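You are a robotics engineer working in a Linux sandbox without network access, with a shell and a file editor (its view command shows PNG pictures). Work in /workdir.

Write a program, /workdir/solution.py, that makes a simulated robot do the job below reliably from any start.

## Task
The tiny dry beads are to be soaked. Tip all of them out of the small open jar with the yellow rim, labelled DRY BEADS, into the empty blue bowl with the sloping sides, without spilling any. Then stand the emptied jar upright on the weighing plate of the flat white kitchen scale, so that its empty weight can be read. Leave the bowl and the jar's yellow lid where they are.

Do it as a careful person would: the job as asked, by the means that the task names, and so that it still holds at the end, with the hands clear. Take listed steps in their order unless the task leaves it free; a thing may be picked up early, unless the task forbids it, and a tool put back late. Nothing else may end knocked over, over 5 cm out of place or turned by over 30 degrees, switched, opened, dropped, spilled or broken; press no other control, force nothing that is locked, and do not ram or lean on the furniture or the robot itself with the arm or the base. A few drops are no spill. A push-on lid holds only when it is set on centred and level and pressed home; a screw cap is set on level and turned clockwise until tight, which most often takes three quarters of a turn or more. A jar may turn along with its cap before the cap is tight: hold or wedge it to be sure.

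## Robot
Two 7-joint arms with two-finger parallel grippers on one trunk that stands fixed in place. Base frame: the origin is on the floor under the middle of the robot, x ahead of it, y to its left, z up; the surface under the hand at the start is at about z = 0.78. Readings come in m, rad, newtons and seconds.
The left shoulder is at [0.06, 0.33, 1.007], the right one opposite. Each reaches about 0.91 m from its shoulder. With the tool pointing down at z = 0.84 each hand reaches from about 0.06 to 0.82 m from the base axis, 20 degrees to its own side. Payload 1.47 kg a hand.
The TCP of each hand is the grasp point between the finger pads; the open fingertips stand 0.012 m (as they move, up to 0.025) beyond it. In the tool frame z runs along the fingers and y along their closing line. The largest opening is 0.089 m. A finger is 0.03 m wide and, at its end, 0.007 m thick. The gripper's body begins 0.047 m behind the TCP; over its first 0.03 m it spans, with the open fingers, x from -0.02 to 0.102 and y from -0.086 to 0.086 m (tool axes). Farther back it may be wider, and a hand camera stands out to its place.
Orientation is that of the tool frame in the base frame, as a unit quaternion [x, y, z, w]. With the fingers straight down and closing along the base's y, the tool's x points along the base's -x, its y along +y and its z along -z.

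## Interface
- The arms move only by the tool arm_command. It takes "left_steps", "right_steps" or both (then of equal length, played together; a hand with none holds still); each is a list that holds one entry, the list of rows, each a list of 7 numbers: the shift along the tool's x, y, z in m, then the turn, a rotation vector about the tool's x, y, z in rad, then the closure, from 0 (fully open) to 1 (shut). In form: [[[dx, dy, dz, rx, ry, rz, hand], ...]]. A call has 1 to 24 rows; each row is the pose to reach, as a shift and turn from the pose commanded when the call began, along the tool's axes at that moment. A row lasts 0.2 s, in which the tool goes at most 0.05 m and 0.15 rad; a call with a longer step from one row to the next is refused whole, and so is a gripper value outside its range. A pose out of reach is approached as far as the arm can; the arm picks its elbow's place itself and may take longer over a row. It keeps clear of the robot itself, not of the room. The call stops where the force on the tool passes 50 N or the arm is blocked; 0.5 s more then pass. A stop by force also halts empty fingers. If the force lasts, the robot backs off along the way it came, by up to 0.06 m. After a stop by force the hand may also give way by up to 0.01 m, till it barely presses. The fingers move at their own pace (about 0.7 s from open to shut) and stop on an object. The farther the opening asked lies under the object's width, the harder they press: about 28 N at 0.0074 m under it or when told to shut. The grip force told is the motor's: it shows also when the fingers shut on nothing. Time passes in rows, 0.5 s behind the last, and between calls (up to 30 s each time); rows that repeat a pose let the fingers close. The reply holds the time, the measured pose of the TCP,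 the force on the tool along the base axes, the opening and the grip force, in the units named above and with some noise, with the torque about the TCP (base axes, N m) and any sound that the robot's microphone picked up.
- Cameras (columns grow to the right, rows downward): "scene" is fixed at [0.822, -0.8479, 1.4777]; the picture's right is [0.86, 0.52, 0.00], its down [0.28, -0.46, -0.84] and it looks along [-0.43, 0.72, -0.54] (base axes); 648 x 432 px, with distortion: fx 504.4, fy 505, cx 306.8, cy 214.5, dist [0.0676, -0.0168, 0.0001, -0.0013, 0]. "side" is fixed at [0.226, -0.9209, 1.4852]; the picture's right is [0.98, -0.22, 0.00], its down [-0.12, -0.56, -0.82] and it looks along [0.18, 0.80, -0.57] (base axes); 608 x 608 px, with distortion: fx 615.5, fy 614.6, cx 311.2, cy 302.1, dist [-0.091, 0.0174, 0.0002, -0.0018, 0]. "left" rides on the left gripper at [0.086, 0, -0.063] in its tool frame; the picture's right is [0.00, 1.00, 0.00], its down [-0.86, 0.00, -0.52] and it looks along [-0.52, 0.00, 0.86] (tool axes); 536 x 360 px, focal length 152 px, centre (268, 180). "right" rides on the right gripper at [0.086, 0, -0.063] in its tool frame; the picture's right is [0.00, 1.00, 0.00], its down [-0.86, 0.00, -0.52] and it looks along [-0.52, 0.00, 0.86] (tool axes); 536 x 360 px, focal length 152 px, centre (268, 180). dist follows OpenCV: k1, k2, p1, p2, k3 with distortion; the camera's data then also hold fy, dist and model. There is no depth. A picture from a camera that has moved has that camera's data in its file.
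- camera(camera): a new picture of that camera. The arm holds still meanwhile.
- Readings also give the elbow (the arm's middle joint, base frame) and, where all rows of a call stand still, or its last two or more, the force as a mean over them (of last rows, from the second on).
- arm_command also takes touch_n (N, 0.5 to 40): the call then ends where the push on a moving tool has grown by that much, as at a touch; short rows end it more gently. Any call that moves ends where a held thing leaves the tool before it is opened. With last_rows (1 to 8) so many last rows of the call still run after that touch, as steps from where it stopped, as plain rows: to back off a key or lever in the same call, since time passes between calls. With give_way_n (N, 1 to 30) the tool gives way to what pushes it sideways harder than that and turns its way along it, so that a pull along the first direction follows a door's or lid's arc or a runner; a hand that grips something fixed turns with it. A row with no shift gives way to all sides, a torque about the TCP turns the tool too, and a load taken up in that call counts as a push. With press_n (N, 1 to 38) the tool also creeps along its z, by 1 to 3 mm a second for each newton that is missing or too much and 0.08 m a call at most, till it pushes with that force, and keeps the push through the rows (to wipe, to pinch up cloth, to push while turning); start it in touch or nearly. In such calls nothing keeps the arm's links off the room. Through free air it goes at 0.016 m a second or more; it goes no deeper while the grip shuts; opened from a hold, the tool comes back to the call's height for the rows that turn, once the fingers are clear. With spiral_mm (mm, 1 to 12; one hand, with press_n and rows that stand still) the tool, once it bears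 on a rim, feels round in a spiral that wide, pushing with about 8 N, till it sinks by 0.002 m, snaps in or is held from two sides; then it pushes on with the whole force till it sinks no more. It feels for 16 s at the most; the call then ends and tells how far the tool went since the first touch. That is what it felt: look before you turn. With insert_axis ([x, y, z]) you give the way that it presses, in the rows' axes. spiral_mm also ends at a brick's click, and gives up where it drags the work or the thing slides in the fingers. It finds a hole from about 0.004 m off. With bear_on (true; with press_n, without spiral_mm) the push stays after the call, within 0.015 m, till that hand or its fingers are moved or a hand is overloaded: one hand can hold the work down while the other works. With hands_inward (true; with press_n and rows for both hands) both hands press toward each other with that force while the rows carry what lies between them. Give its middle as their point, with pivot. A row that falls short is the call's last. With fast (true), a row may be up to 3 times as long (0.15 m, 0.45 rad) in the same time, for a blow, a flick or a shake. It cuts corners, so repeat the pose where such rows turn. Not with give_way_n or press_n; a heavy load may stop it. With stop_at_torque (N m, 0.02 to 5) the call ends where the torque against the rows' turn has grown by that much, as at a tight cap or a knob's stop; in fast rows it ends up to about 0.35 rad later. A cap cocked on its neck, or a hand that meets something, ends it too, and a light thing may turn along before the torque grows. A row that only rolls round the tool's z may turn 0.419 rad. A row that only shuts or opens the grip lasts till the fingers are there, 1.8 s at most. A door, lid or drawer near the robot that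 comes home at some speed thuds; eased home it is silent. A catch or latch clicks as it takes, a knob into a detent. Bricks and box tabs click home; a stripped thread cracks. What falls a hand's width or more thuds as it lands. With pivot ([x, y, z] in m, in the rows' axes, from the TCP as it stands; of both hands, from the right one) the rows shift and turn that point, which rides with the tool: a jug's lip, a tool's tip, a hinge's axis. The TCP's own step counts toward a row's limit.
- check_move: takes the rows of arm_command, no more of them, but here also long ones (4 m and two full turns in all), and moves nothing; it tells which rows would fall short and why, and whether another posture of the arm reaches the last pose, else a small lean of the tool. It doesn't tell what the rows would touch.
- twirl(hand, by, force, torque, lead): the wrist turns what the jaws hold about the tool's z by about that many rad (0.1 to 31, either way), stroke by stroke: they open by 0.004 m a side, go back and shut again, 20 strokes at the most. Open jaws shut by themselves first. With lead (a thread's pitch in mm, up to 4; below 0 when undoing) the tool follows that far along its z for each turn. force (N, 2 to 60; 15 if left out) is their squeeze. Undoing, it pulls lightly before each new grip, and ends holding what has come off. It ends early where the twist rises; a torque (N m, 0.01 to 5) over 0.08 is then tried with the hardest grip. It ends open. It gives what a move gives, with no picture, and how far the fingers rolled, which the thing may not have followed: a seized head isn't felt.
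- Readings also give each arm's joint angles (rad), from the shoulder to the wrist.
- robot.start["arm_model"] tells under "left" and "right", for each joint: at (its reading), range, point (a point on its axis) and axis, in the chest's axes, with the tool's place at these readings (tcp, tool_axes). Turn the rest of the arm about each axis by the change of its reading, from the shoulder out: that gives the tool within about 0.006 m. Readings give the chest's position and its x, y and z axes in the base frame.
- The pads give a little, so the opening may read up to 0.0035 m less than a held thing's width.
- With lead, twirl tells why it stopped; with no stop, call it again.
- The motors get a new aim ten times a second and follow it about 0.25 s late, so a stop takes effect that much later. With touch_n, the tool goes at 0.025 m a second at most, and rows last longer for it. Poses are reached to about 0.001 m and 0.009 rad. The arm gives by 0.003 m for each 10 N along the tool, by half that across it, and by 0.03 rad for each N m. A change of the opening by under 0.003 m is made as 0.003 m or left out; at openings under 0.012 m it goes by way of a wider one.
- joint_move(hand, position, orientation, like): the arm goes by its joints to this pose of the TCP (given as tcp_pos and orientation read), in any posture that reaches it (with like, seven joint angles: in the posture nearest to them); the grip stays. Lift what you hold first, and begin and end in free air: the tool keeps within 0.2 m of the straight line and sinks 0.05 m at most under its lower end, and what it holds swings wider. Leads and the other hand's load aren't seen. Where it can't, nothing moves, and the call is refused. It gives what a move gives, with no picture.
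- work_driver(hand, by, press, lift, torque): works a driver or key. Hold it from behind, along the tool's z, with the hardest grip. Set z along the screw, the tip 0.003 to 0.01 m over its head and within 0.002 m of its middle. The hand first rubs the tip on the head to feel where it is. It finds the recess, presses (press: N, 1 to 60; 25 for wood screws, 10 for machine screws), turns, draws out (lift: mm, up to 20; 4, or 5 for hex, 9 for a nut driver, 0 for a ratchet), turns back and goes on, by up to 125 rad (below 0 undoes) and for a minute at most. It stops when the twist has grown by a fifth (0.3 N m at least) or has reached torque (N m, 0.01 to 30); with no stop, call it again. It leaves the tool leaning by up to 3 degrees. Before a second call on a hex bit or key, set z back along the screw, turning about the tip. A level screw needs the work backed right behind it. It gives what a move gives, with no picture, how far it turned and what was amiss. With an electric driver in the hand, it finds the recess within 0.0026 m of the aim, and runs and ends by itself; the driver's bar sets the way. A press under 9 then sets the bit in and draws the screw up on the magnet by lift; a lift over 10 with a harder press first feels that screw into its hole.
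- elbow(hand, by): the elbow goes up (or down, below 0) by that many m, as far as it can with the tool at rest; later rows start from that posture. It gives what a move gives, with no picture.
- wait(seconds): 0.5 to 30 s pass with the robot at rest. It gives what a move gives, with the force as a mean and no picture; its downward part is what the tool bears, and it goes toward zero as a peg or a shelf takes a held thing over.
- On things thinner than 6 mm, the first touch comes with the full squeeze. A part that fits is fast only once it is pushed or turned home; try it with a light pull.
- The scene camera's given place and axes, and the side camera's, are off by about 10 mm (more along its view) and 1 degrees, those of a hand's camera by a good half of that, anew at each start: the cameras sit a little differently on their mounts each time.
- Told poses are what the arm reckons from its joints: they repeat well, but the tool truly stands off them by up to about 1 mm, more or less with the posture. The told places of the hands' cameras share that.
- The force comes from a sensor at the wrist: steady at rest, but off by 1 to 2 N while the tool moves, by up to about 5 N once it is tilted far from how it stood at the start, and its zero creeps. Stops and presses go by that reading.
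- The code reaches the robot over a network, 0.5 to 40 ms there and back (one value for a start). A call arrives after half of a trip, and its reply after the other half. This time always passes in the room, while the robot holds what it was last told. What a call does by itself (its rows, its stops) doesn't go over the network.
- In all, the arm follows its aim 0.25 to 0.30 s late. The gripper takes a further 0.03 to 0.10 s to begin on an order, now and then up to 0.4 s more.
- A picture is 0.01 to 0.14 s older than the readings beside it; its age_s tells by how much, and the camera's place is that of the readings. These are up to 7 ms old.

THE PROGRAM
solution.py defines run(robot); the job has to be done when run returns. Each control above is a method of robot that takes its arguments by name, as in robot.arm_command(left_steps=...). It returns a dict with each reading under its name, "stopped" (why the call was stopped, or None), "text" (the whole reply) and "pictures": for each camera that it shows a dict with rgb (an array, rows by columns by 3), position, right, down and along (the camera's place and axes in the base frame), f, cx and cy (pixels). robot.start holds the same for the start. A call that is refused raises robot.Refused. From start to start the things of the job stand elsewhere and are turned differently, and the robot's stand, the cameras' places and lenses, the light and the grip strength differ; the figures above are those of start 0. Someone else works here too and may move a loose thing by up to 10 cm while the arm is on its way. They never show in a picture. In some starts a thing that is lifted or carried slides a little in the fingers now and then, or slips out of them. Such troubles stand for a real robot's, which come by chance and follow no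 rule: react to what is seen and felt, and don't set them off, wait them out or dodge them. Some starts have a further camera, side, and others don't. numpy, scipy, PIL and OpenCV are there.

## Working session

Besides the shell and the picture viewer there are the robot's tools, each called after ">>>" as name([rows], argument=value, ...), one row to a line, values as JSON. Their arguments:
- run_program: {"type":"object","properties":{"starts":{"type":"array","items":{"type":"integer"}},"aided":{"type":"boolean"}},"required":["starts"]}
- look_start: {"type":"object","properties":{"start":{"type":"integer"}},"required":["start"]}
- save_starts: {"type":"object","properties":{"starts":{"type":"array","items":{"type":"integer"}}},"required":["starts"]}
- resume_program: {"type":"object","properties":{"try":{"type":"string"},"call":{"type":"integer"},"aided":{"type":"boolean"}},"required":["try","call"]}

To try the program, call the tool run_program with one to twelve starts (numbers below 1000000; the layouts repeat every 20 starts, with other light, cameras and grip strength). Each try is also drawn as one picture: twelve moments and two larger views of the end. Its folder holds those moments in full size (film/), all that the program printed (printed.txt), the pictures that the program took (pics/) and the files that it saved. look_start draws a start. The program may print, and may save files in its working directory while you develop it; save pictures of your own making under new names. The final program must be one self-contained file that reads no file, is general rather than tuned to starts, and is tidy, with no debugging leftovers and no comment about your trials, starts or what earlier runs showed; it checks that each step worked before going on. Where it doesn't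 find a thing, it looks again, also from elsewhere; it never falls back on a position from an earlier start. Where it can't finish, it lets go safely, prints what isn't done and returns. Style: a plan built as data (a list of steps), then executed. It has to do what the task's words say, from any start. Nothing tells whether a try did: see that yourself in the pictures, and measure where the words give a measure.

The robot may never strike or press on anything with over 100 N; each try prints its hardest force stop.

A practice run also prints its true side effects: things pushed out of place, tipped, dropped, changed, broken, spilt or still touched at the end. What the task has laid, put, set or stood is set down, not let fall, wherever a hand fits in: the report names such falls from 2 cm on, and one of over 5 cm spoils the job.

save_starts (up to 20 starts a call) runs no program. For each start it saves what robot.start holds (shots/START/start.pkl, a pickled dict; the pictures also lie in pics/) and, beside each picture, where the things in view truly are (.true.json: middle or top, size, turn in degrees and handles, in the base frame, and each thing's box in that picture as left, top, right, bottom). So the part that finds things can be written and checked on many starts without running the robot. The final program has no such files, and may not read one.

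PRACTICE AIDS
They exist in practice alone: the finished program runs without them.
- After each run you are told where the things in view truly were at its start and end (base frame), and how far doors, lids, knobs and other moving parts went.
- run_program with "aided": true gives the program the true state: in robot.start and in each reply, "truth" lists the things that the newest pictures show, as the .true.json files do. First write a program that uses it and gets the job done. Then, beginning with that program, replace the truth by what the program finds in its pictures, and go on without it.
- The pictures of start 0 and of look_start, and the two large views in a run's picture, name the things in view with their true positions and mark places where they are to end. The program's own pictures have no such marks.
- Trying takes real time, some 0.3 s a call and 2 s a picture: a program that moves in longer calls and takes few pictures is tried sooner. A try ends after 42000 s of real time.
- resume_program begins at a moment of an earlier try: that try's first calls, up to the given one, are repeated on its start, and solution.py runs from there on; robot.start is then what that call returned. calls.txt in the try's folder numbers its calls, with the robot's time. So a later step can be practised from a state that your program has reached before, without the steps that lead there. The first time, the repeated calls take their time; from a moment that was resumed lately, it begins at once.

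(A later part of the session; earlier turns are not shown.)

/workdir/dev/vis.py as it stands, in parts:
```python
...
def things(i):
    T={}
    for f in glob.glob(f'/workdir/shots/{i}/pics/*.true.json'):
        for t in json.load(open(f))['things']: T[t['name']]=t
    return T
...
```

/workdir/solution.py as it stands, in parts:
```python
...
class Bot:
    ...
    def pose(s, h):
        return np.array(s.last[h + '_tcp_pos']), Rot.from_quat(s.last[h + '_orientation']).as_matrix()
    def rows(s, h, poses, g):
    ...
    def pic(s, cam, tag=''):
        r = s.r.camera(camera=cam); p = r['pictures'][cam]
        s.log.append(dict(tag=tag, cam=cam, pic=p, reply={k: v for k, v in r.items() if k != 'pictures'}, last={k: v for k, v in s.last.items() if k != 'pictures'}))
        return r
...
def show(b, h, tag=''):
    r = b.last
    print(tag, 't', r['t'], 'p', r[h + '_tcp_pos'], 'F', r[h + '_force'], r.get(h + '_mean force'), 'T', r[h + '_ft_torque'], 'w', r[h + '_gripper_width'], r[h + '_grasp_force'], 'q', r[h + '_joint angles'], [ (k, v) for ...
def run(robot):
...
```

```bash
cd /workdir; cat > dev/plan0.py <<'EOF'
import numpy as np
from scipy.spatial.transform import Rotation as Rot
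rad=np.radians
def unit(v): return v/np.maximum(np.linalg.norm(v,axis=-1,keepdims=True),1e-9)
def dot(a,b): return (a*b).sum(-1)
def axes(az,lean):
    az,lean=np.broadcast_arrays(az,lean)
    c,s,cl,sl=np.cos(az),np.sin(az),np.cos(lean),np.sin(lean)
    return np.stack([np.stack([-c*cl,-s*cl,-sl],-1),np.stack([-s,c,0*c],-1),np.stack([c*sl,s*sl,-cl],-1)],-1)
UP=np.array([0,0,1.0])
def posture(side,p,az,lean):
    S=np.array([0.06,0.33*side,1.007]); R=axes(az,lean); z=R[...,2]; x=R[...,0]
    G=p-0.247*z-S; W=G.copy(); a,b=0.2977,0.3512
    for _ in range(12):
        d=np.linalg.norm(W,axis=-1); dc=np.clip(d,0.08,a+b-1e-4)
        out=unit(W*[1,1,0]); el=np.arcsin(W[...,2]/d)-np.arccos((b*b+dc*dc-a*a)/(2*b*dc))-0.2225
        f=out*np.cos(el)[...,None]+UP*np.sin(el)[...,None]
        n=unit(f-dot(f,z)[...,None]*z); W=0.4*W+0.6*(G-0.076*n)
    q6=np.arccos(dot(f,z)); a6=unit(np.cross(f,z)); a4=np.cross(UP,out)
    q5=np.arctan2(dot(np.cross(a4,a6),f),dot(a4,a6))*-side
    q7=np.arctan2(dot(np.cross(n,x),z),dot(n,x))*-side
    return d,q5,q6,q7,W+S
if __name__=='__main__':
    import sys; sys.path.insert(0,'dev')
    from vis import things
    np.set_printoptions(precision=2,suppress=True,linewidth=200)
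    print(posture(-1,np.array([0.42,-0.08,0.8056]),rad(-60),rad(-50)),'real q5..7 1.089 1.274 -2.611')
    print(posture(-1,np.array([0.42,-0.05,0.8063]),rad(0),rad(30)),'real -1.185, 0.276, -1.33')
    print(posture(1,np.array([0.377,0.1045,1.13]),rad(0),rad(0)),'real -0.037, 1.56, -2.489')
    def margin(side,p,az,lean):
        d,q5,q6,q7,W=posture(side,p,az,lean)
        return np.minimum.reduce([(0.645-d)/0.05,(d-0.17)/0.08,(q6-0.2)/0.5,(2.8-q6)/0.4,(3.0-abs(q7))/0.4,(2.9-abs(q5))/0.5])
    A=np.arange(0,360,10)
    def line(m): return ''.join('#' if v>=1 else '+' if v>0.5 else '-' if v>0 else ' ' for v in m)
    for i in range(20):
        T=things(i); jar=np.array(T['dry beads jar']['centre']); bowl=np.array(T['soaking bowl']['centre']); pan=np.array(T['kitchen scale pan']['top'])
        for side in (-1,1):
            az=rad(A*side)[:,None]
            g=margin(side,jar*[1,1,0]+np.array([[0,0,0.816],[0,0,0.89]]),az,rad(44)+np.zeros(2)).min(1)
            p=margin(side,bowl*[1,1,0]+[0,0,0.895],az,rad(44-np.arange(60,136,5))).min(1)
            s=margin(side,pan*[1,1,0]+np.array([[0,0,0.834],[0,0,0.86]]),az,rad(44)+np.zeros(2)).min(1)
            print(f'{i:2d}',' RL'[1+(side>0)],'grasp|'+line(np.roll(g,6))+'| pour|'+line(np.roll(p,6))+'| place|'+line(np.roll(s,6))[:16]+'|')
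    print('columns: -60..290 deg toward own side')
EOF
python3 dev/plan0.py
```

```text
(np.float64(0.4090432173840727), np.float64(0.9519445841121199), np.float64(1.129168799087777), np.float64(-2.530753275138251), array([ 0.46, -0.23,  1.01])) real q5..7 1.089 1.274 -2.611
(np.float64(0.3306607772994993), np.float64(-1.2802194888172682), np.float64(0.3346322291594294), np.float64(-1.2658362974336064), array([ 0.32, -0.12,  1.03])) real -1.185, 0.276, -1.33
(np.float64(0.4846500595239596), np.float64(-0.0), np.float64(1.5601513941952136), np.float64(-2.5232854929695807), array([0.32, 0.15, 1.38])) real -0.037, 1.56, -2.489
 0 R grasp|####+--    -++######################| pour|     -+###+++---     ---++++###+-   | place|--   -++-       |
 0 L grasp|-                                 - | pour|   --++++++++---       ----+++++++--| place|+--   --+###-   |
 1 R grasp|       --+#####################++-  | pour|           -###++-    -++###-       | place|                |
 1 L grasp|  --+#######+--      --+#######++-  | pour|          +###+++---    ---+++###+- | place|-+--  -+--      |
 2 R grasp|           -++##################++--| pour|        -####+++--    ---+++###+-   | place|+-   -+-        |
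 2 L grasp|  -++###+-               -+####+--  | pour|        -####+++--    ---+++####-   | place|+--   --+#+-    |
 3 R grasp|     --+######################+--   | pour|         +###++--   --++###-        | place|-   -+-         |
 3 L grasp|  -++##########################+--  | pour|---   ----+++-----         -----+++-| place|++-    --+####+-|
 4 R grasp|   -++##########################+-- | pour|-    ---++++-----        -----++++--| place|+-  ---         |
 4 L grasp|   -++##########################++- | pour|       -+###+++-    --+++###+-      | place|++-    -++##+-  |
 5 R grasp|#++--   --++########################| pour|        -####++--    --+++###+-     | place|                |
 5 L grasp|  --++-                        -++- | pour|-    --++++++++---      ---++++++++-| place|#+--   --+++-   |
 6 R grasp|++-    --+##########################| pour|        -+###+++-    --+++###+-     | place|                |
 6 L grasp|   --+##+-                  -+##++- | pour|-     -++++++++---      ---++++++++-| place|-+--  -+--      |
 7 R grasp|---    --++########################+| pour|           -+##++-    --+###+       | place| ------         |
 7 L grasp|  --++###+-               -+###++-- | pour|          -+###+++--    --+++###+-  | place|-+-   -+-       |
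 8 R grasp|   --++#########################++- | pour|          +###++-    -++###+        | place|                |
 8 L grasp|   --++#########################++- | pour|+--   --+++++++----       ---+++++++| place|++--   -+++-    |
 9 R grasp|         --+#####################++-| pour|        -####+++--    --+++####-    | place|                |
 9 L grasp|  --+####+-              -+####++-  | pour|       -+###+++---     ---+++###+-  | place|#+--   --+##+   |
10 R grasp|       --+######################++- | pour|          -+###++-    -++###+-      | place|--   -++-       |
10 L grasp|  --++######+-         -+######++-  | pour|         -+###+++---    ---+++###+- | place|+--   --+##+-   |
11 R grasp|--   --+###+-                 -###++| pour|        -+###+++--     --+++###+-   | place|                |
11 L grasp|--   --++###+-               -+####+| pour|        -+###+++--     --+++###+-   | place|++--   --++-    |
12 R grasp|--          --+####################+| pour|            +###++-    -++###+-     | place|  - --          |
12 L grasp| --+##+                     -+#+--  | pour|            +###++--   --++###+     | place|++-   -++-      |
13 R grasp|+-    -++##########################+| pour|       -####++---    --++####-      | place|--   -++--      |
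13 L grasp|   -++#####+-            -+#####+-- | pour|-    ---++++-----        -----++++--| place|+--   --+###+   |
14 R grasp|       --+######################+-- | pour|       -####++--    --+++###+       | place|--  --+-        |
14 L grasp|  --++######+--       -+#######++-  | pour|-    ------------         ----------| place|+--    -++##+-  |
15 R grasp|             -+++############++--   | pour|       -+###+++---    ---+++####-   | place| -- -           |
15 L grasp| --+####+-              -+####++-   | pour|       -+###+++---    ---+++###+-   | place|++-    -+++-    |
16 R grasp|##++-    --++#######+--    --+######| pour|          -###++--    -++###+-      | place|--- ----        |
16 L grasp|                                    | pour|        -+###++++---    ---++++###- | place|+--   --+#+-    |
17 R grasp|##++-    --+#####+-            -+###| pour|        -+###+++---     ---+++###+- | place|                |
17 L grasp|                                    | pour|         -+###++--    -+++###-      | place|----  -+-       |
18 R grasp|##+---    ---+######################| pour|           +###++-    -++###+       | place|+-   -+-        |
18 L grasp| ----                          -+-- | pour|         -+###+++---    ---+++###+- | place|+--   --+#+-    |
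19 R grasp|###++-    --++######################| pour|            -++++-    -++++-        | place|  - -           |
19 L grasp| ---                            --- | pour|           +###+++---    --+++###+- | place|++-   -++-      |
columns: -60..290 deg toward own side
```

```bash
cd /workdir; sed '/^if __name__/,$d' dev/plan0.py > dev/exp1.py; cat >> dev/exp1.py <<'EOF'
import pickle
np.set_printoptions(precision=3,suppress=True,linewidth=200)
SIDE={'left':1,'right':-1}
BODY=np.array([[0.008,s*0.048,0.008,0.01] for s in (-1,1)]+[[0,s*0.066,-0.055,0.022] for s in (-1,1)]+[[0,0,-0.08,0.04],[0,0,-0.13,0.045],[0,0,-0.19,0.045],[0,0,-0.26,0.048],[0.087,0,-0.075,0.02],[-0.035,0,-0.1,0.025]])
def dense(keys,step=0.03,turn=0.1):
    out=[]
    for a,b in zip(keys[:-1],keys[1:]):
        n=max(1,int(np.ceil(max(np.linalg.norm(b[:3]-a[:3])/step,np.linalg.norm(b[3:]-a[3:])/turn))))
        out+=[a+(b-a)*k/n for k in range(1,n+1)]
    return np.array(out)
def strain(h,P):
    d,q5,q6,q7,W=posture(SIDE[h],P[...,:3],P[...,3],P[...,4]); q7=np.unwrap(q7,axis=-1)
    m=np.minimum.reduce([(0.645-d)/0.04,(d-0.17)/0.08,(q6-0.2)/0.5,(2.8-q6)/0.4,(3.0-abs(q7))/0.4,(2.9-abs(q5))/0.5])
    return m.min(-1)
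class B:
    def __init__(s,robot):
        s.r=robot; s.last=robot.start; s.grip={h:0.0 for h in SIDE}; s.az={h:0.0 for h in SIDE}; s.log=[]; s.T={}; s.seen(robot.start); s.rel=None
    def seen(s,r):
        for t in r['truth']:
            o=s.T.get(t['name'])
            if o and 'centre' in t and t['name']!='dry beads jar' and np.linalg.norm(np.subtract(o['centre'],t['centre']))>0.003: print('!! MOVED',t['name'],o['centre'],t['centre'],'t',s.last['t'])
            s.T[t['name']]=t
    def at(s,n): t=s.T[n]; return np.array(t.get('centre',t.get('top')))
    def pose(s,h):
        R=Rot.from_quat(s.last[h+'_orientation']).as_matrix(); az=np.arctan2(-R[0,1],R[1,1]); az+=2*np.pi*np.round((s.az[h]-az)/2/np.pi); s.az[h]=az
        return np.array([*s.last[h+'_tcp_pos'],az,np.arctan2(-R[2,0],-R[2,2])])
    def go(s,h,keys,tag='',step=0.03,turn=0.1,**kw):
        P=dense([s.pose(h)]+[np.array(k,float) for k in keys],step,turn)
        for i in range(0,len(P),16):
            p0=np.array(s.last[h+'_tcp_pos']); R0=Rot.from_quat(s.last[h+'_orientation']).as_matrix()
            rows=[[*map(float,R0.T@(p[:3]-p0)),*map(float,Rot.from_matrix(R0.T@axes(p[3],p[4])).as_rotvec()),s.grip[h]] for p in P[i:i+16]]
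            s.last=s.r.arm_command(**{h+'_steps':[rows]},**kw); s.pose(h); s.note(h,tag)
            if s.last['stopped']: print('   stopped',s.last['stopped']); return False
        return True
    def note(s,h,tag):
        r=s.last; s.seen(r); p=s.pose(h); j=s.T['dry beads jar']; d,q5,q6,q7,W=posture(SIDE[h],p[:3],p[3],p[4])
        rel=axes(p[3],p[4]).T@(np.array(j['centre'])-p[:3])
        extra=[l for l in r['text'].split('\n') if not l.startswith(('t:','left_','right_','chest','left joints','right joints','stopped'))]
        print(f"{r['t']:6.1f} {h[0]} {tag:7s} jar {j['centre']} tilt {j['tilt']} rel {rel if np.linalg.norm(rel)<0.06 else ''} lean {np.degrees(p[4]):.0f} w {r[h+'_gripper_width']} elbow z {r[h+'_elbow'][2]} q {np.array(r[h+'_joint angles']).round(2)} model {np.array([q5,q6,q7]).round(2)}",*extra)
    def hand(s,h,g):
        s.grip[h]=g; s.last=s.r.arm_command(**{h+'_steps':[[[0,0,0,0,0,0,g]]]}); s.note(h,'grip')
    def pic(s,cam,tag=''):
        r=s.r.camera(camera=cam); s.seen(r)
        s.log.append(dict(tag=tag,cam=cam,pic=r['pictures'][cam],truth=dict(s.T),last={k:v for k,v in s.last.items() if k not in('pictures','truth')}))
    def clear(s,P,skip=()):
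        X=P[...,None,:3]+np.einsum('...ij,kj->...ki',axes(P[...,3],P[...,4]),BODY[:,:3]); r=BODY[:,3]; best=np.full(X.shape[:-1],1.0)
        pan=s.at('kitchen scale pan'); obs=[(s.at('soaking bowl')[:2],0.066,0.839),(pan[:2]+[-0.078,-0.33],0.062,0.836),(pan[:2]+[0.15,-0.16],0.07,0.9)]
        obs+=[(pan[:2]+[-0.213-0.013*k,-0.33+0.09*k],0.025,0.798) for k in (-1,-.5,0,.5,1)]+[(pan[:2]+[-0.07,-0.55],0.07,0.792)]
        if 'dry beads jar lid' in s.T: obs.append((s.at('dry beads jar lid')[:2],0.024,0.792))
        if 'scale' not in skip: obs.append((pan[:2]-[0.018,0],0.125,0.80))
        obs+=[(pan[:2]+[-0.1+0.1*k,0.25],0.1,0.875) for k in range(3)]
        for k,(c,rr,top) in enumerate(obs):
            if k==0 and 'bowl' in skip: continue
            best=np.minimum(best,np.hypot(np.maximum(np.linalg.norm(X[...,:2]-c,axis=-1)-rr,0),np.maximum(X[...,2]-top,0))-r)
        return best.min((-1,-2))
    def best(s,h,make,skip=(),near=None):
        A=rad(np.arange(-70,330,5))*SIDE[h]; out=[]
        for a in A:
            P=dense([s.pose(h)*0+near if near is not None else s.pose(h)]+make(a),0.04,0.15); own=dense(make(a),0.02,0.1)
            out.append(min(strain(h,P),s.clear(own,skip)/0.025,1.2)-0.03*abs(a-P[0,3]))
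        k=int(np.argmax(out)); print('   plan',h,np.degrees(A[k]).round(),round(out[k],2)); return A[k],out[k]
def grasp(J,a,beta,up=0.0): return np.array([J[0]-0.005*np.cos(a),J[1]-0.005*np.sin(a),J[2]+0.032+up,a,beta])
def pick(b,h,beta):
    for attempt in range(4):
        J=b.at('dry beads jar')-[0,0,0.026]; J[2]=0.78
        a,_=b.best(h,lambda a:[grasp(J,a,beta,0.15),grasp(J,a,beta)])
        b.go(h,[grasp(J,a,beta,0.15)],'above'); b.pic(h,'above')
        b.go(h,[grasp(J,a,beta,0.07)],'hover'); b.pic(h,'hover')
        if np.linalg.norm(b.at('dry beads jar')[:2]-J[:2])>0.004: print('!! JAR MOVED'); b.go(h,[grasp(J,a,beta,0.15)]); continue
        b.go(h,[grasp(J,a,beta)],'down',step=0.01,touch_n=4); b.pic(h,'open')
        if np.linalg.norm(b.at('dry beads jar')[:2]-J[:2])>0.004: print('!! JAR MOVED LATE'); b.go(h,[grasp(J,a,beta,0.15)]); continue
        b.hand(h,0.48); b.pic(h,'closed')
        b.go(h,[grasp(J,a,beta,0.08)],'lift',step=0.015); b.pic(h,'lifted')
        if b.last[h+'_gripper_width']>0.052: return True
        print('!! LOST'); b.hand(h,0.0); b.go(h,[grasp(J,a,beta,0.15)])
        if b.T['dry beads jar']['tilt']>10: return False
def put(b,h,J,beta,up,skip=()):
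    a,_=b.best(h,lambda a:[grasp(J,a,beta,up),grasp(J,a,beta)],skip)
    b.go(h,[grasp(J,a,beta,up)],'carry',step=0.025); b.pic(h,'carried')
    if b.last[h+'_gripper_width']<0.052: print('!! LOST'); b.hand(h,0.0); return False
    b.go(h,[grasp(J,a,beta,0.02)],'lower',step=0.015); b.go(h,[grasp(J,a,beta,-0.008)],'touch',step=0.004,touch_n=2); b.pic(h,'set')
    b.hand(h,0.0); b.go(h,[grasp(J,a,beta,0.07)],'off',step=0.02); b.pic(h,'off'); return True
def job(b):
    park={'left':[0.25,0.42,1.12,rad(40),0],'right':[0.25,-0.42,1.12,rad(-40),0]}
    for h in SIDE: b.log.append(dict(tag='start',cam=h,pic=b.r.start['pictures'][h],truth=dict(b.T),last={k:v for k,v in b.last.items() if k not in('pictures','truth')}))
    for h in SIDE:
        s=SIDE[h]; b.go(h,[[0.42,0.14 if s>0 else -0.22,1.08,s*rad(90),0]],'survey',step=0.045,turn=0.14); b.pic(h,'survey')
    b.go('left',[[0.36,0.36,1.08,rad(0),rad(10)]],'survey',step=0.045,turn=0.14); b.pic('left','survey')
    b.go('left',[park['left']],'park',step=0.045,turn=0.14)
    b.go('right',[[0.45,-0.1,1.05,rad(-170),rad(0)]],'survey',step=0.045,turn=0.14); b.pic('right','survey')
    h='right'; beta=rad(42)
    if not pick(b,h,beta): return
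    lip=np.array([-0.029,0,-0.001])
    def tip(C,a,th):
        l=beta-rad(th); return np.array([*(C+[0,0,np.interp(th,[40,80,135],[0.905,0.875,0.872])]-0.008*np.array([np.cos(a),np.sin(a),0])-axes(a,l)@lip),a,l])
    for attempt in range(2):
        C=b.at('soaking bowl')*[1,1,0]
        a,_=b.best(h,lambda a:[tip(C,a,t) for t in (60,80,100,120,135)],('bowl',))
        b.go(h,[tip(C,a,60)],'carry',step=0.02,turn=0.07); b.pic(h,60)
        if np.linalg.norm(b.at('soaking bowl')[:2]-C[:2])<0.004: break
    if b.last[h+'_gripper_width']<0.052: print('!! LOST'); return
    for th in (80,100,112,122,135):
        b.go(h,[tip(C,a,th)],f'tip{th}',turn=0.05 if th<101 else 0.02); b.pic(h,th)
        if b.last[h+'_gripper_width']<0.052: print('!! LOST'); return
    b.go(h,[tip(C,a,t) for t in (100,80,60)],'back'); b.pic(h,'back')
    spots=[np.array([x,y,0.78]) for x in np.arange(0.3,0.6,0.04) for y in np.arange(-0.15,0.15,0.04)]; pan=b.at('kitchen scale pan')
    spots=[J for J in spots if J[0]>pan[0]-0.42 and J[1]<pan[1]]
    J=max(spots,key=lambda J:min(np.linalg.norm(J[:2]-C[:2])-0.066,np.linalg.norm(J[:2]-pan[:2]-[-0.22,-0.27])-0.05,np.linalg.norm(J[:2]-pan[:2])-0.15,0.13)-0.1*np.linalg.norm(J[:2]-[0.42,-0.02]))
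    if not put(b,h,J,beta,0.08): return
    p=b.pose(h); b.go(h,[[p[0],p[1],1.0,p[3],rad(10)],park[h]],'park',step=0.045,turn=0.14)
    h='left'; beta=rad(34); b.go(h,[[0.42,0.14,1.08,rad(90),0]],'survey',step=0.045,turn=0.14); b.pic(h,'survey2')
    if not pick(b,h,beta): return
    put(b,h,b.at('kitchen scale pan'),beta,0.06,('scale',))
    b.go(h,[[0.45,0.14,1.05,rad(60),0]],'away'); b.pic(h,'end'); b.pic('scene','end')
def run(robot):
    b=B(robot)
    try: job(b)
    finally: pickle.dump(b.log,open('log.pkl','wb'))
EOF
cp dev/exp1.py solution.py
```

```text
(no output)
```

>>> run_program(starts=[0,1,3,4], aided=true)

```text
start 0: the program ran to its end; ended at 90 s after 68 calls; force stops 0; side effects: none; picture: runs/005_start0/film.png
truly, at the start (base frame, m): dry beads jar middle [0.401, -0.462, 0.806], turned 12.0 degrees; soaking bowl middle [0.315, 0.047, 0.81], turned 110.0 degrees; kitchen scale pan top [0.719, 0.09, 0.798], turned -90.0 degrees; kitchen scale tare button middle [0.615, 0.035, 0.799], slid to -0.0 (shut 0.0, open 0.002); dry beads jar lid middle [0.43, -0.35, 0.786], turned -90.0 degrees; spoon middle [0.506, -0.24, 0.789], turned -82.0 degrees; kitchen scale middle [0.701, 0.09, 0.789], turned -90.0 degrees
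truly, at the end (base frame, m): dry beads jar middle [0.719, 0.09, 0.824], turned -61.0 degrees; soaking bowl middle [0.315, 0.047, 0.81], turned 110.0 degrees; kitchen scale pan top [0.719, 0.09, 0.798], turned -90.0 degrees; kitchen scale tare button middle [0.615, 0.035, 0.799], slid to -0.0 (shut 0.0, open 0.002); kitchen scale middle [0.701, 0.09, 0.789], turned -90.0 degrees; dry beads jar lid middle [0.43, -0.35, 0.786], turned -90.0 degrees; gift card middle [0.71, 0.43, 0.871], turned -86.0 degrees; spoon middle [0.506, -0.24, 0.789], turned -82.0 degrees
truly, parts that move: kitchen scale tare button slides from 0 (shut) to 2 (open) mm: -0 at the start, -0 to -0 on the way, -0 at the end; dial turns from 0 (shut) to 355 (open) degrees: 0 at the start, 0 to 0 on the way, 0 at the end; top craft drawer unit drawer slides from 0 (shut) to 365 (open) mm: 0 at the start, 0 to 0 on the way, 0 at the end
61  2.24 -1.65] model [-0.    1.73 -2.88]
  65.0 l survey  jar [0.297, -0.146, 0.806] tilt 0 rel  lean -0 w 0.0887 elbow z 1.3032 q [ 0.19 -0.25  0.26  1.97  0.07  1.41 -1.15] model [ 0.    1.41 -1.09]
   plan left 65.0 1.19
  68.9 l above   jar [0.297, -0.146, 0.806] tilt 0 rel  lean 34 w 0.0887 elbow z 1.2039 q [ 0.92  0.7   0.6   1.2  -0.68  1.88 -0.53] model [-0.39  1.76 -0.69]
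  70.1 l hover   jar [0.297, -0.146, 0.806] tilt 0 rel  lean 34 w 0.0887 elbow z 1.1919 q [ 0.9   0.75  0.59  1.34 -0.69  1.7  -0.45] model [-0.38  1.57 -0.63]
  73.5 l down    jar [0.297, -0.146, 0.806] tilt 0 rel [-0.001  0.     0.008] lean 34 w 0.0887 elbow z 1.1689 q [ 0.88  0.84  0.58  1.4  -0.74  1.59 -0.39] model [-0.38  1.44 -0.58]
  74.7 l grip    jar [0.297, -0.147, 0.807] tilt 0 rel [-0.001 -0.     0.008] lean 34 w 0.0542 elbow z 1.1681 q [ 0.89  0.85  0.58  1.39 -0.74  1.6  -0.38] model [-0.38  1.45 -0.58]
  76.5 l lift    jar [0.297, -0.145, 0.886] tilt 0 rel [-0.001  0.     0.008] lean 34 w 0.0542 elbow z 1.1929 q [ 0.89  0.74  0.6   1.33 -0.69  1.74 -0.46] model [-0.38  1.6  -0.64]
   plan left 45.0 1.19
  80.3 l carry   jar [0.636, 0.041, 0.884] tilt 1 rel [-0.001 -0.001  0.008] lean 34 w 0.0542 elbow z 1.2049 q [ 0.32  0.68  0.46  1.45 -0.95  1.23 -1.18] model [-0.67  1.1  -1.31]
  81.8 l carry   jar [0.72, 0.091, 0.884] tilt 1 rel [-0.001 -0.     0.008] lean 34 w 0.0539 elbow z 1.1731 q [ 0.26  0.82  0.41  1.24 -0.97  1.18 -1.41] model [-0.68  1.04 -1.51]
  83.0 l lower   jar [0.72, 0.09, 0.844] tilt 1 rel [-0.001  0.     0.008] lean 34 w 0.0539 elbow z 1.1599 q [ 0.24  0.87  0.43  1.26 -1.03  1.13 -1.35] model [-0.7   0.98 -1.46]
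  85.1 l touch   jar [0.719, 0.09, 0.825] tilt 1 rel [-0.001 -0.     0.008] lean 34 w 0.0539 elbow z 1.1549 q [ 0.24  0.89  0.41  1.28 -1.04  1.1  -1.32] model [-0.72  0.95 -1.44]
   stopped stopped in row 8 (left hand): the force on the tool changed by as much as was asked; the commanded pose now lies on the row's line, as far along as the tool got
  86.3 l grip    jar [0.719, 0.09, 0.824] tilt 0 rel [-0.    -0.     0.009] lean 34 w 0.0887 elbow z 1.1538 q [ 0.25  0.89  0.41  1.27 -1.04  1.1  -1.32] model [-0.71  0.96 -1.43]
  87.6 l off     jar [0.719, 0.09, 0.824] tilt 0 rel  lean 34 w 0.0887 elbow z 1.178 q [ 0.24  0.8   0.44  1.25 -0.98  1.18 -1.41] model [-0.67  1.05 -1.52]
  90.4 l away    jar [0.719, 0.09, 0.824] tilt 0 rel  lean 0 w 0.0887 elbow z 1.3029 q [-0.17 -0.19  0.58  1.97  0.1   1.33 -1.72] model [-0.01  1.33 -1.63]

start 1: the program ran to its end; ended at 87 s after 68 calls; force stops 0; side effects: none; picture: runs/005_start1/film.png
truly, at the start (base frame, m): dry beads jar middle [0.299, -0.158, 0.806], turned 66.0 degrees; soaking bowl middle [0.519, 0.135, 0.81], turned -126.0 degrees; kitchen scale pan top [0.835, 0.09, 0.798], turned -90.0 degrees; dry beads jar lid middle [0.43, -0.35, 0.786], turned -90.0 degrees
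truly, at the end (base frame, m): dry beads jar middle [0.836, 0.089, 0.824], turned -44.0 degrees; soaking bowl middle [0.519, 0.135, 0.81], turned -126.0 degrees; kitchen scale pan top [0.835, 0.09, 0.798], turned -90.0 degrees; dry beads jar lid middle [0.43, -0.35, 0.786], turned -90.0 degrees; kitchen scale tare button middle [0.731, 0.035, 0.799], slid to -0.0 (shut 0.0, open 0.002); gift card middle [0.71, 0.43, 0.871], turned -86.0 degrees
truly, parts that move: kitchen scale tare button slides from 0 (shut) to 2 (open) mm: -0 at the start, -0 to -0 on the way, -0 at the end; dial turns from 0 (shut) to 355 (open) degrees: 0 at the start, 0 to 0 on the way, 0 at the end; top craft drawer unit drawer slides from 0 (shut) to 365 (open) mm: 0 at the start, 0 to 0 on the way, 0 at the end
3 -0.48  1.99 -2.04] model [-0.    1.73 -2.88]
  61.9 l survey  jar [0.42, -0.029, 0.806] tilt 0 rel  lean 0 w 0.0888 elbow z 1.3041 q [ 0.52 -0.24 -0.03  1.96 -0.01  1.42 -1.08] model [-0.    1.42 -1.08]
   plan left 90.0 1.2
  64.2 l above   jar [0.42, -0.029, 0.806] tilt 0 rel  lean 34 w 0.0888 elbow z 1.227 q [ 0.82  0.56  0.2   1.31 -0.42  1.78 -0.54] model [-0.33  1.76 -0.6 ]
  66.2 l hover   jar [0.42, -0.029, 0.806] tilt 0 rel  lean 34 w 0.0888 elbow z 1.2138 q [ 0.8   0.63  0.2   1.44 -0.42  1.61 -0.48] model [-0.33  1.58 -0.54]
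  69.6 l down    jar [0.42, -0.029, 0.806] tilt 0 rel [-0.001  0.     0.007] lean 34 w 0.0888 elbow z 1.1919 q [ 0.8   0.72  0.19  1.49 -0.45  1.48 -0.43] model [-0.34  1.44 -0.5 ]
  70.8 l grip    jar [0.42, -0.029, 0.807] tilt 0 rel [-0.002  0.     0.007] lean 34 w 0.0543 elbow z 1.1931 q [ 0.8   0.72  0.19  1.49 -0.45  1.48 -0.43] model [-0.34  1.44 -0.5 ]
  72.6 l lift    jar [0.42, -0.029, 0.887] tilt 0 rel [-0.001  0.     0.006] lean 34 w 0.0543 elbow z 1.2162 q [ 0.8   0.62  0.2   1.42 -0.42  1.64 -0.48] model [-0.33  1.61 -0.54]
   plan left 5.0 0.62
  76.6 l carry   jar [0.79, 0.076, 0.887] tilt 1 rel [-0.002 -0.     0.007] lean 34 w 0.0543 elbow z 1.1619 q [ 0.25  0.85  0.25  1.21 -0.82  0.74 -2.  ] model [-0.59  0.68 -2.09]
  77.6 l carry   jar [0.835, 0.089, 0.885] tilt 0 rel [-0.002 -0.     0.007] lean 34 w 0.0543 elbow z 1.121 q [ 0.18  1.01  0.34  0.97 -0.76  0.74 -2.32] model [-0.39  0.65 -2.46]
  79.0 l lower   jar [0.836, 0.09, 0.846] tilt 1 rel [-0.002 -0.001  0.007] lean 34 w 0.0543 elbow z 1.109 q [ 0.18  1.05  0.3   1.01 -0.79  0.66 -2.27] model [-0.44  0.58 -2.41]
  81.1 l touch   jar [0.836, 0.089, 0.825] tilt 1 rel [-0.003 -0.001  0.007] lean 34 w 0.0543 elbow z 1.0991 q [ 0.18  1.09  0.29  1.   -0.8   0.63 -2.25] model [-0.46  0.55 -2.38]
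   stopped stopped in row 8 (left hand): the force on the tool changed by as much as was asked; the commanded pose now lies on the row's line, as far along as the tool got
  82.3 l grip    jar [0.836, 0.089, 0.824] tilt 0 rel [-0.002 -0.001  0.008] lean 34 w 0.0888 elbow z 1.0991 q [ 0.18  1.09  0.29  1.   -0.8   0.63 -2.25] model [-0.46  0.55 -2.38]
  83.8 l off     jar [0.836, 0.089, 0.824] tilt 0 rel  lean 34 w 0.0888 elbow z 1.1251 q [ 0.18  1.    0.33  0.97 -0.74  0.76 -2.32] model [-0.39  0.68 -2.46]
  87.2 l away    jar [0.836, 0.089, 0.824] tilt 0 rel  lean -0 w 0.0888 elbow z 1.3039 q [ 0.03 -0.18  0.39  1.98  0.07  1.32 -1.71] model [ 0.    1.32 -1.65]

start 3: the program ran to its end; ended at 86 s after 72 calls; force stops 0; side effects: none; picture: runs/005_start3/film.png
truly, at the start (base frame, m): dry beads jar middle [0.237, -0.078, 0.806], turned -161.0 degrees; soaking bowl middle [0.361, 0.216, 0.81], turned 28.0 degrees; kitchen scale pan top [0.687, 0.19, 0.798], turned -90.0 degrees; spoon middle [0.474, -0.14, 0.789], turned -82.0 degrees; dry beads jar lid middle [0.38, -0.25, 0.786], turned -90.0 degrees; kitchen scale tare button middle [0.583, 0.135, 0.799], slid to -0.0 (shut 0.0, open 0.002); bead bowl middle [0.609, -0.14, 0.808], turned -90.0 degrees; kitchen scale middle [0.669, 0.19, 0.789], turned -90.0 degrees
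truly, at the end (base frame, m): dry beads jar middle [0.688, 0.191, 0.824], turned -174.0 degrees; soaking bowl middle [0.361, 0.216, 0.81], turned 28.0 degrees; kitchen scale pan top [0.687, 0.19, 0.798], turned -90.0 degrees; kitchen scale tare button middle [0.583, 0.135, 0.799], slid to -0.0 (shut 0.0, open 0.002); kitchen scale middle [0.669, 0.19, 0.789], turned -90.0 degrees; dry beads jar lid middle [0.38, -0.25, 0.786], turned -90.0 degrees; bead bowl middle [0.609, -0.14, 0.808], turned -90.0 degrees; spoon middle [0.474, -0.14, 0.789], turned -82.0 degrees
truly, parts that move: kitchen scale tare button slides from 0 (shut) to 2 (open) mm: -0 at the start, -0 to -0 on the way, -0 at the end; dial turns from 0 (shut) to 355 (open) degrees: 0 at the start, 0 to 0 on the way, 0 at the end; top craft drawer unit drawer slides from 0 (shut) to 365 (open) mm: 0 at the start, 0 to 0 on the way, 0 at the end
14  1.8  -0.28  1.67 -0.4 ] model [-0.26  1.67 -0.43]
  65.1 l hover   jar [0.312, 0.065, 0.806] tilt 0 rel  lean 34 w 0.0888 elbow z 1.2711 q [ 0.96  0.31  0.15  1.92 -0.29  1.48 -0.35] model [-0.26  1.46 -0.37]
!! JAR MOVED
  66.2 l         jar [0.312, 0.065, 0.806] tilt 0 rel  lean 34 w 0.0888 elbow z 1.2829 q [ 0.95  0.21  0.16  1.81 -0.28  1.67 -0.4 ] model [-0.26  1.66 -0.42]
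   plan left 90.0 1.2
  67.2 l above   jar [0.312, 0.065, 0.806] tilt 0 rel  lean 34 w 0.0888 elbow z 1.2949 q [ 0.89  0.08  0.13  1.98 -0.31  1.61 -0.48] model [-0.3   1.61 -0.48]
  68.3 l hover   jar [0.312, 0.065, 0.806] tilt 0 rel  lean 34 w 0.0888 elbow z 1.2861 q [ 0.88  0.18  0.13  2.09 -0.32  1.41 -0.41] model [-0.31  1.4  -0.43]
  71.7 l down    jar [0.312, 0.065, 0.806] tilt 0 rel [-0.001 -0.     0.007] lean 34 w 0.0888 elbow z 1.2711 q [ 0.95  0.3   0.06  2.15 -0.34  1.23 -0.36] model [-0.33  1.22 -0.37]
  72.8 l grip    jar [0.312, 0.065, 0.807] tilt 0 rel [-0.002 -0.001  0.007] lean 34 w 0.0549 elbow z 1.2711 q [ 0.94  0.3   0.06  2.15 -0.34  1.23 -0.36] model [-0.33  1.22 -0.37]
  74.6 l lift    jar [0.312, 0.066, 0.887] tilt 0 rel [-0.002 -0.     0.007] lean 34 w 0.0549 elbow z 1.288 q [ 0.94  0.16  0.08  2.09 -0.31  1.43 -0.43] model [-0.3   1.42 -0.43]
   plan left 75.0 1.19
  78.4 l carry   jar [0.688, 0.189, 0.886] tilt 1 rel [-0.002 -0.     0.008] lean 34 w 0.0549 elbow z 1.188 q [ 0.52  0.74 -0.15  1.28 -0.51  1.25 -1.23] model [-0.61  1.3  -1.19]
  79.5 l lower   jar [0.687, 0.19, 0.845] tilt 0 rel [-0.002 -0.     0.007] lean 34 w 0.0549 elbow z 1.178 q [ 0.51  0.78 -0.14  1.33 -0.53  1.18 -1.19] model [-0.63  1.22 -1.14]
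  81.5 l touch   jar [0.688, 0.191, 0.825] tilt 0 rel [-0.002 -0.     0.007] lean 34 w 0.0549 elbow z 1.1691 q [ 0.51  0.82 -0.14  1.32 -0.53  1.15 -1.17] model [-0.64  1.19 -1.12]
   stopped stopped in row 7 (left hand): the force on the tool changed by as much as was asked; the commanded pose now lies on the row's line, as far along as the tool got
  82.6 l grip    jar [0.688, 0.191, 0.824] tilt 0 rel [-0.001 -0.     0.008] lean 34 w 0.0888 elbow z 1.1691 q [ 0.51  0.82 -0.14  1.32 -0.53  1.15 -1.17] model [-0.64  1.19 -1.12]
  83.9 l off     jar [0.688, 0.191, 0.824] tilt 0 rel  lean 34 w 0.0888 elbow z 1.1901 q [ 0.51  0.73 -0.14  1.27 -0.52  1.28 -1.24] model [-0.61  1.31 -1.2 ]
  86.5 l away    jar [0.688, 0.191, 0.824] tilt 0 rel  lean 0 w 0.0888 elbow z 1.3051 q [ 0.44 -0.16  0.01  1.97  0.    1.33 -1.64] model [-0.    1.33 -1.64]

start 4: the program ran to its end; ended at 105 s after 75 calls; force stops 0; side effects: none; picture: runs/005_start4/film.png
truly, at the start (base frame, m): dry beads jar middle [0.276, 0.007, 0.806], turned -21.0 degrees; soaking bowl middle [0.335, -0.15, 0.81], turned -90.0 degrees; kitchen scale pan top [0.738, 0.14, 0.798], turned -90.0 degrees; dry beads jar lid middle [0.43, -0.3, 0.786], turned -90.0 degrees; spoon middle [0.525, -0.19, 0.789], turned -82.0 degrees; bead bowl middle [0.66, -0.19, 0.808], turned -90.0 degrees
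truly, at the end (base frame, m): dry beads jar middle [0.739, 0.139, 0.824], turned 2.0 degrees; soaking bowl middle [0.335, -0.15, 0.81], turned -90.0 degrees; kitchen scale pan top [0.738, 0.14, 0.798], turned -90.0 degrees; kitchen scale tare button middle [0.634, 0.085, 0.799], slid to -0.0 (shut 0.0, open 0.002); kitchen scale middle [0.72, 0.14, 0.789], turned -90.0 degrees; dry beads jar lid middle [0.43, -0.3, 0.786], turned -90.0 degrees
truly, parts that move: kitchen scale tare button slides from 0 (shut) to 2 (open) mm: -0 at the start, -0 to -0 on the way, -0 at the end; top craft drawer unit drawer slides from 0 (shut) to 365 (open) mm: 0 at the start, 0 to 0 on the way, 0 at the end
left 205.0 1.14
  75.2 l above   jar [0.39, -0.037, 0.806] tilt 0 rel  lean 34 w 0.0887 elbow z 1.2462 q [0.56 0.46 0.1  1.45 0.28 1.72 0.58] model [0.32 1.73 0.55]
  76.8 l above   jar [0.39, -0.037, 0.806] tilt 0 rel  lean 34 w 0.0887 elbow z 1.2702 q [0.55 0.31 0.06 1.71 0.49 1.47 0.9 ] model [0.5  1.47 0.89]
  78.0 l hover   jar [0.39, -0.037, 0.806] tilt 0 rel  lean 34 w 0.0887 elbow z 1.2569 q [0.55 0.4  0.06 1.81 0.5  1.3  0.81] model [0.53 1.31 0.8 ]
  81.4 l down    jar [0.39, -0.037, 0.806] tilt 0 rel [-0.001 -0.     0.008] lean 34 w 0.0887 elbow z 1.2381 q [0.55 0.51 0.07 1.86 0.52 1.14 0.75] model [0.56 1.16 0.73]
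  82.6 l grip    jar [0.39, -0.037, 0.807] tilt 0 rel [-0.002 -0.     0.007] lean 34 w 0.0553 elbow z 1.2381 q [0.55 0.51 0.07 1.86 0.52 1.14 0.75] model [0.56 1.16 0.73]
  84.4 l lift    jar [0.39, -0.038, 0.887] tilt 0 rel [-0.001  0.     0.007] lean 34 w 0.0553 elbow z 1.2581 q [0.55 0.39 0.07 1.79 0.49 1.32 0.84] model [0.52 1.32 0.82]
   plan left 295.0 0.97
  88.2 l carry   jar [0.739, 0.14, 0.886] tilt 1 rel [-0.002  0.     0.007] lean 34 w 0.0553 elbow z 1.204 q [ 0.33  0.68 -0.24  1.46  0.89  0.86  1.62] model [0.72 0.79 1.7 ]
  90.3 l lower   jar [0.738, 0.14, 0.844] tilt 0 rel [-0.001  0.     0.008] lean 34 w 0.0553 elbow z 1.19 q [ 0.32  0.73 -0.22  1.47  0.92  0.8   1.57] model [0.76 0.73 1.64]
  92.3 l touch   jar [0.739, 0.139, 0.825] tilt 0 rel [-0.002  0.     0.007] lean 34 w 0.0553 elbow z 1.1819 q [ 0.3   0.77 -0.19  1.47  0.95  0.78  1.53] model [0.8 0.7 1.6]
   stopped stopped in row 7 (left hand): the force on the tool changed by as much as was asked; the commanded pose now lies on the row's line, as far along as the tool got
  93.5 l grip    jar [0.739, 0.139, 0.824] tilt 0 rel [-0.002  0.     0.008] lean 34 w 0.0887 elbow z 1.1819 q [ 0.3   0.77 -0.19  1.47  0.95  0.78  1.53] model [0.8 0.7 1.6]
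  94.9 l off     jar [0.739, 0.139, 0.824] tilt 0 rel  lean 34 w 0.0887 elbow z 1.207 q [ 0.32  0.66 -0.24  1.46  0.86  0.87  1.65] model [0.7  0.8  1.72]
  98.7 l away    jar [0.739, 0.139, 0.824] tilt 0 rel  lean 21 w 0.0887 elbow z 1.183 q [ 0.27  0.76 -0.1   0.96  0.28  1.72  0.63] model [0.22 1.71 0.66]
 102.4 l away    jar [0.739, 0.139, 0.824] tilt 0 rel  lean 8 w 0.0887 elbow z 1.2881 q [ 0.35  0.16  0.09  1.7  -0.1   1.4  -0.65] model [-0.09  1.4  -0.66]
 105.0 l away    jar [0.739, 0.139, 0.824] tilt 0 rel  lean -0 w 0.0887 elbow z 1.3051 q [ 0.36 -0.16  0.08  1.98  0.02  1.32 -1.65] model [ 0.    1.33 -1.64]
```

```bash
cd /workdir; for i in 0 1 3 4; do echo == $i; grep -n -B2 -A1 '!!' runs/005_start$i/printed.txt | cut -c1-110; grep -E 'plan|tip80|tip135' runs/005_start$i/printed.txt | sed -E 's/jar \[[^]]*\] //' | cut -c1-190; done
```

```text
== 0
   plan right -170.0 1.2
   plan right -235.0 1.09
  32.4 r tip80   tilt 80 rel [-0.    -0.     0.008] lean -38 w 0.0552 elbow z 1.2741 q [ 0.89  0.28  0.32  1.97 -0.63  1.38  2.46] model [-0.56  1.34  2.4 ]
  42.6 r tip135  tilt 135 rel [-0.003 -0.     0.01 ] lean -93 w 0.0542 elbow z 1.142 q [ 1.33  0.92  0.14  1.45 -1.02  2.21  2.58] model [-0.95  2.15  2.54]
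   plan right -235.0 1.2
   plan left 65.0 1.19
   plan left 45.0 1.19
== 1
   plan right -170.0 1.2
   plan right -195.0 1.19
  30.2 r tip80   tilt 80 rel [-0.001 -0.001  0.008] lean -38 w 0.0557 elbow z 1.218 q [ 1.15  0.61 -0.31  1.59 -0.64  0.79  1.6 ] model [-0.84  0.88  1.69]
  40.4 r tip135  tilt 135 rel [-0.001 -0.002  0.007] lean -93 w 0.0557 elbow z 1.1349 q [ 1.68  0.99 -0.72  1.64 -1.29  1.11  2.44] model [-1.72  1.52  2.47]
   plan right -195.0 1.2
   plan left 90.0 1.2
   plan left 5.0 0.62
== 3
32-  63.2 l above   jar [0.298, 0.01, 0.806] tilt 0 rel  lean 34 w 0.0888 elbow z 1.282 q [ 0.97  0.22  0.14  
33-  65.1 l hover   jar [0.312, 0.065, 0.806] tilt 0 rel  lean 34 w 0.0888 elbow z 1.2711 q [ 0.96  0.31  0.15
34:!! JAR MOVED
35-  66.2 l         jar [0.312, 0.065, 0.806] tilt 0 rel  lean 34 w 0.0888 elbow z 1.2829 q [ 0.95  0.21  0.16
   plan right -170.0 1.2
   plan right -180.0 1.2
  29.4 r tip80   tilt 80 rel [-0.001 -0.     0.009] lean -38 w 0.0543 elbow z 1.238 q [ 1.12  0.51  0.08  1.7  -0.89  0.87  1.76] model [-0.85  0.85  1.74]
  39.7 r tip135  tilt 135 rel [-0.001  0.     0.009] lean -93 w 0.0543 elbow z 1.18 q [ 1.58  0.78 -0.16  1.75 -1.63  1.46  2.53] model [-1.7   1.55  2.52]
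   plan right -175.0 1.2
   plan left 90.0 1.2
   plan left 90.0 1.2
   plan left 75.0 1.19
== 4
32-  68.0 l above   jar [0.42, 0.049, 0.806] tilt 0 rel  lean 34 w 0.0887 elbow z 1.2658 q [ 0.65  0.34  0.27 
33-  69.4 l hover   jar [0.398, -0.013, 0.806] tilt 0 rel  lean 34 w 0.0887 elbow z 1.2538 q [ 0.64  0.42  0.2
34:!! JAR MOVED
35-  71.4 l         jar [0.39, -0.037, 0.806] tilt 0 rel  lean 34 w 0.0887 elbow z 1.2659 q [ 0.64  0.34  0.27
   plan right -150.0 1.19
   plan right -255.0 0.49
  32.8 r tip80   tilt 80 rel [ 0.002 -0.     0.008] lean -38 w 0.0547 elbow z 1.3041 q [ 0.39 -0.13  0.45  2.46 -0.52  1.24  2.42] model [-0.56  1.27  2.46]
  43.3 r tip135  tilt 135 rel [ 0.001 -0.     0.007] lean -93 w 0.0547 elbow z 1.209 q [ 0.76  0.66  0.42  1.98 -0.88  2.17  2.92] model [-0.78  2.01  2.78]
   plan right -215.0 1.18
   plan left 90.0 1.2
   plan left 205.0 1.14
   plan left 295.0 0.97
```

```bash
cd /workdir; python3 - <<'EOF'
s=open('dev/exp1.py').read()
s=s.replace("""    b=B(robot)
    try: job(b)
    finally: pickle.dump(b.log,open('log.pkl','wb'))""","""    import contextlib
    with open('trace.txt','w') as f, contextlib.redirect_stdout(f):
        b=B(robot)
        try: job(b)
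        finally: pickle.dump(b.log,open('log.pkl','wb'))
    print([l.strip() for l in open('trace.txt') if '!!' in l])""")
open('dev/exp1.py','w').write(s)
EOF
cp dev/exp1.py solution.py
```

```text
(no output)
```

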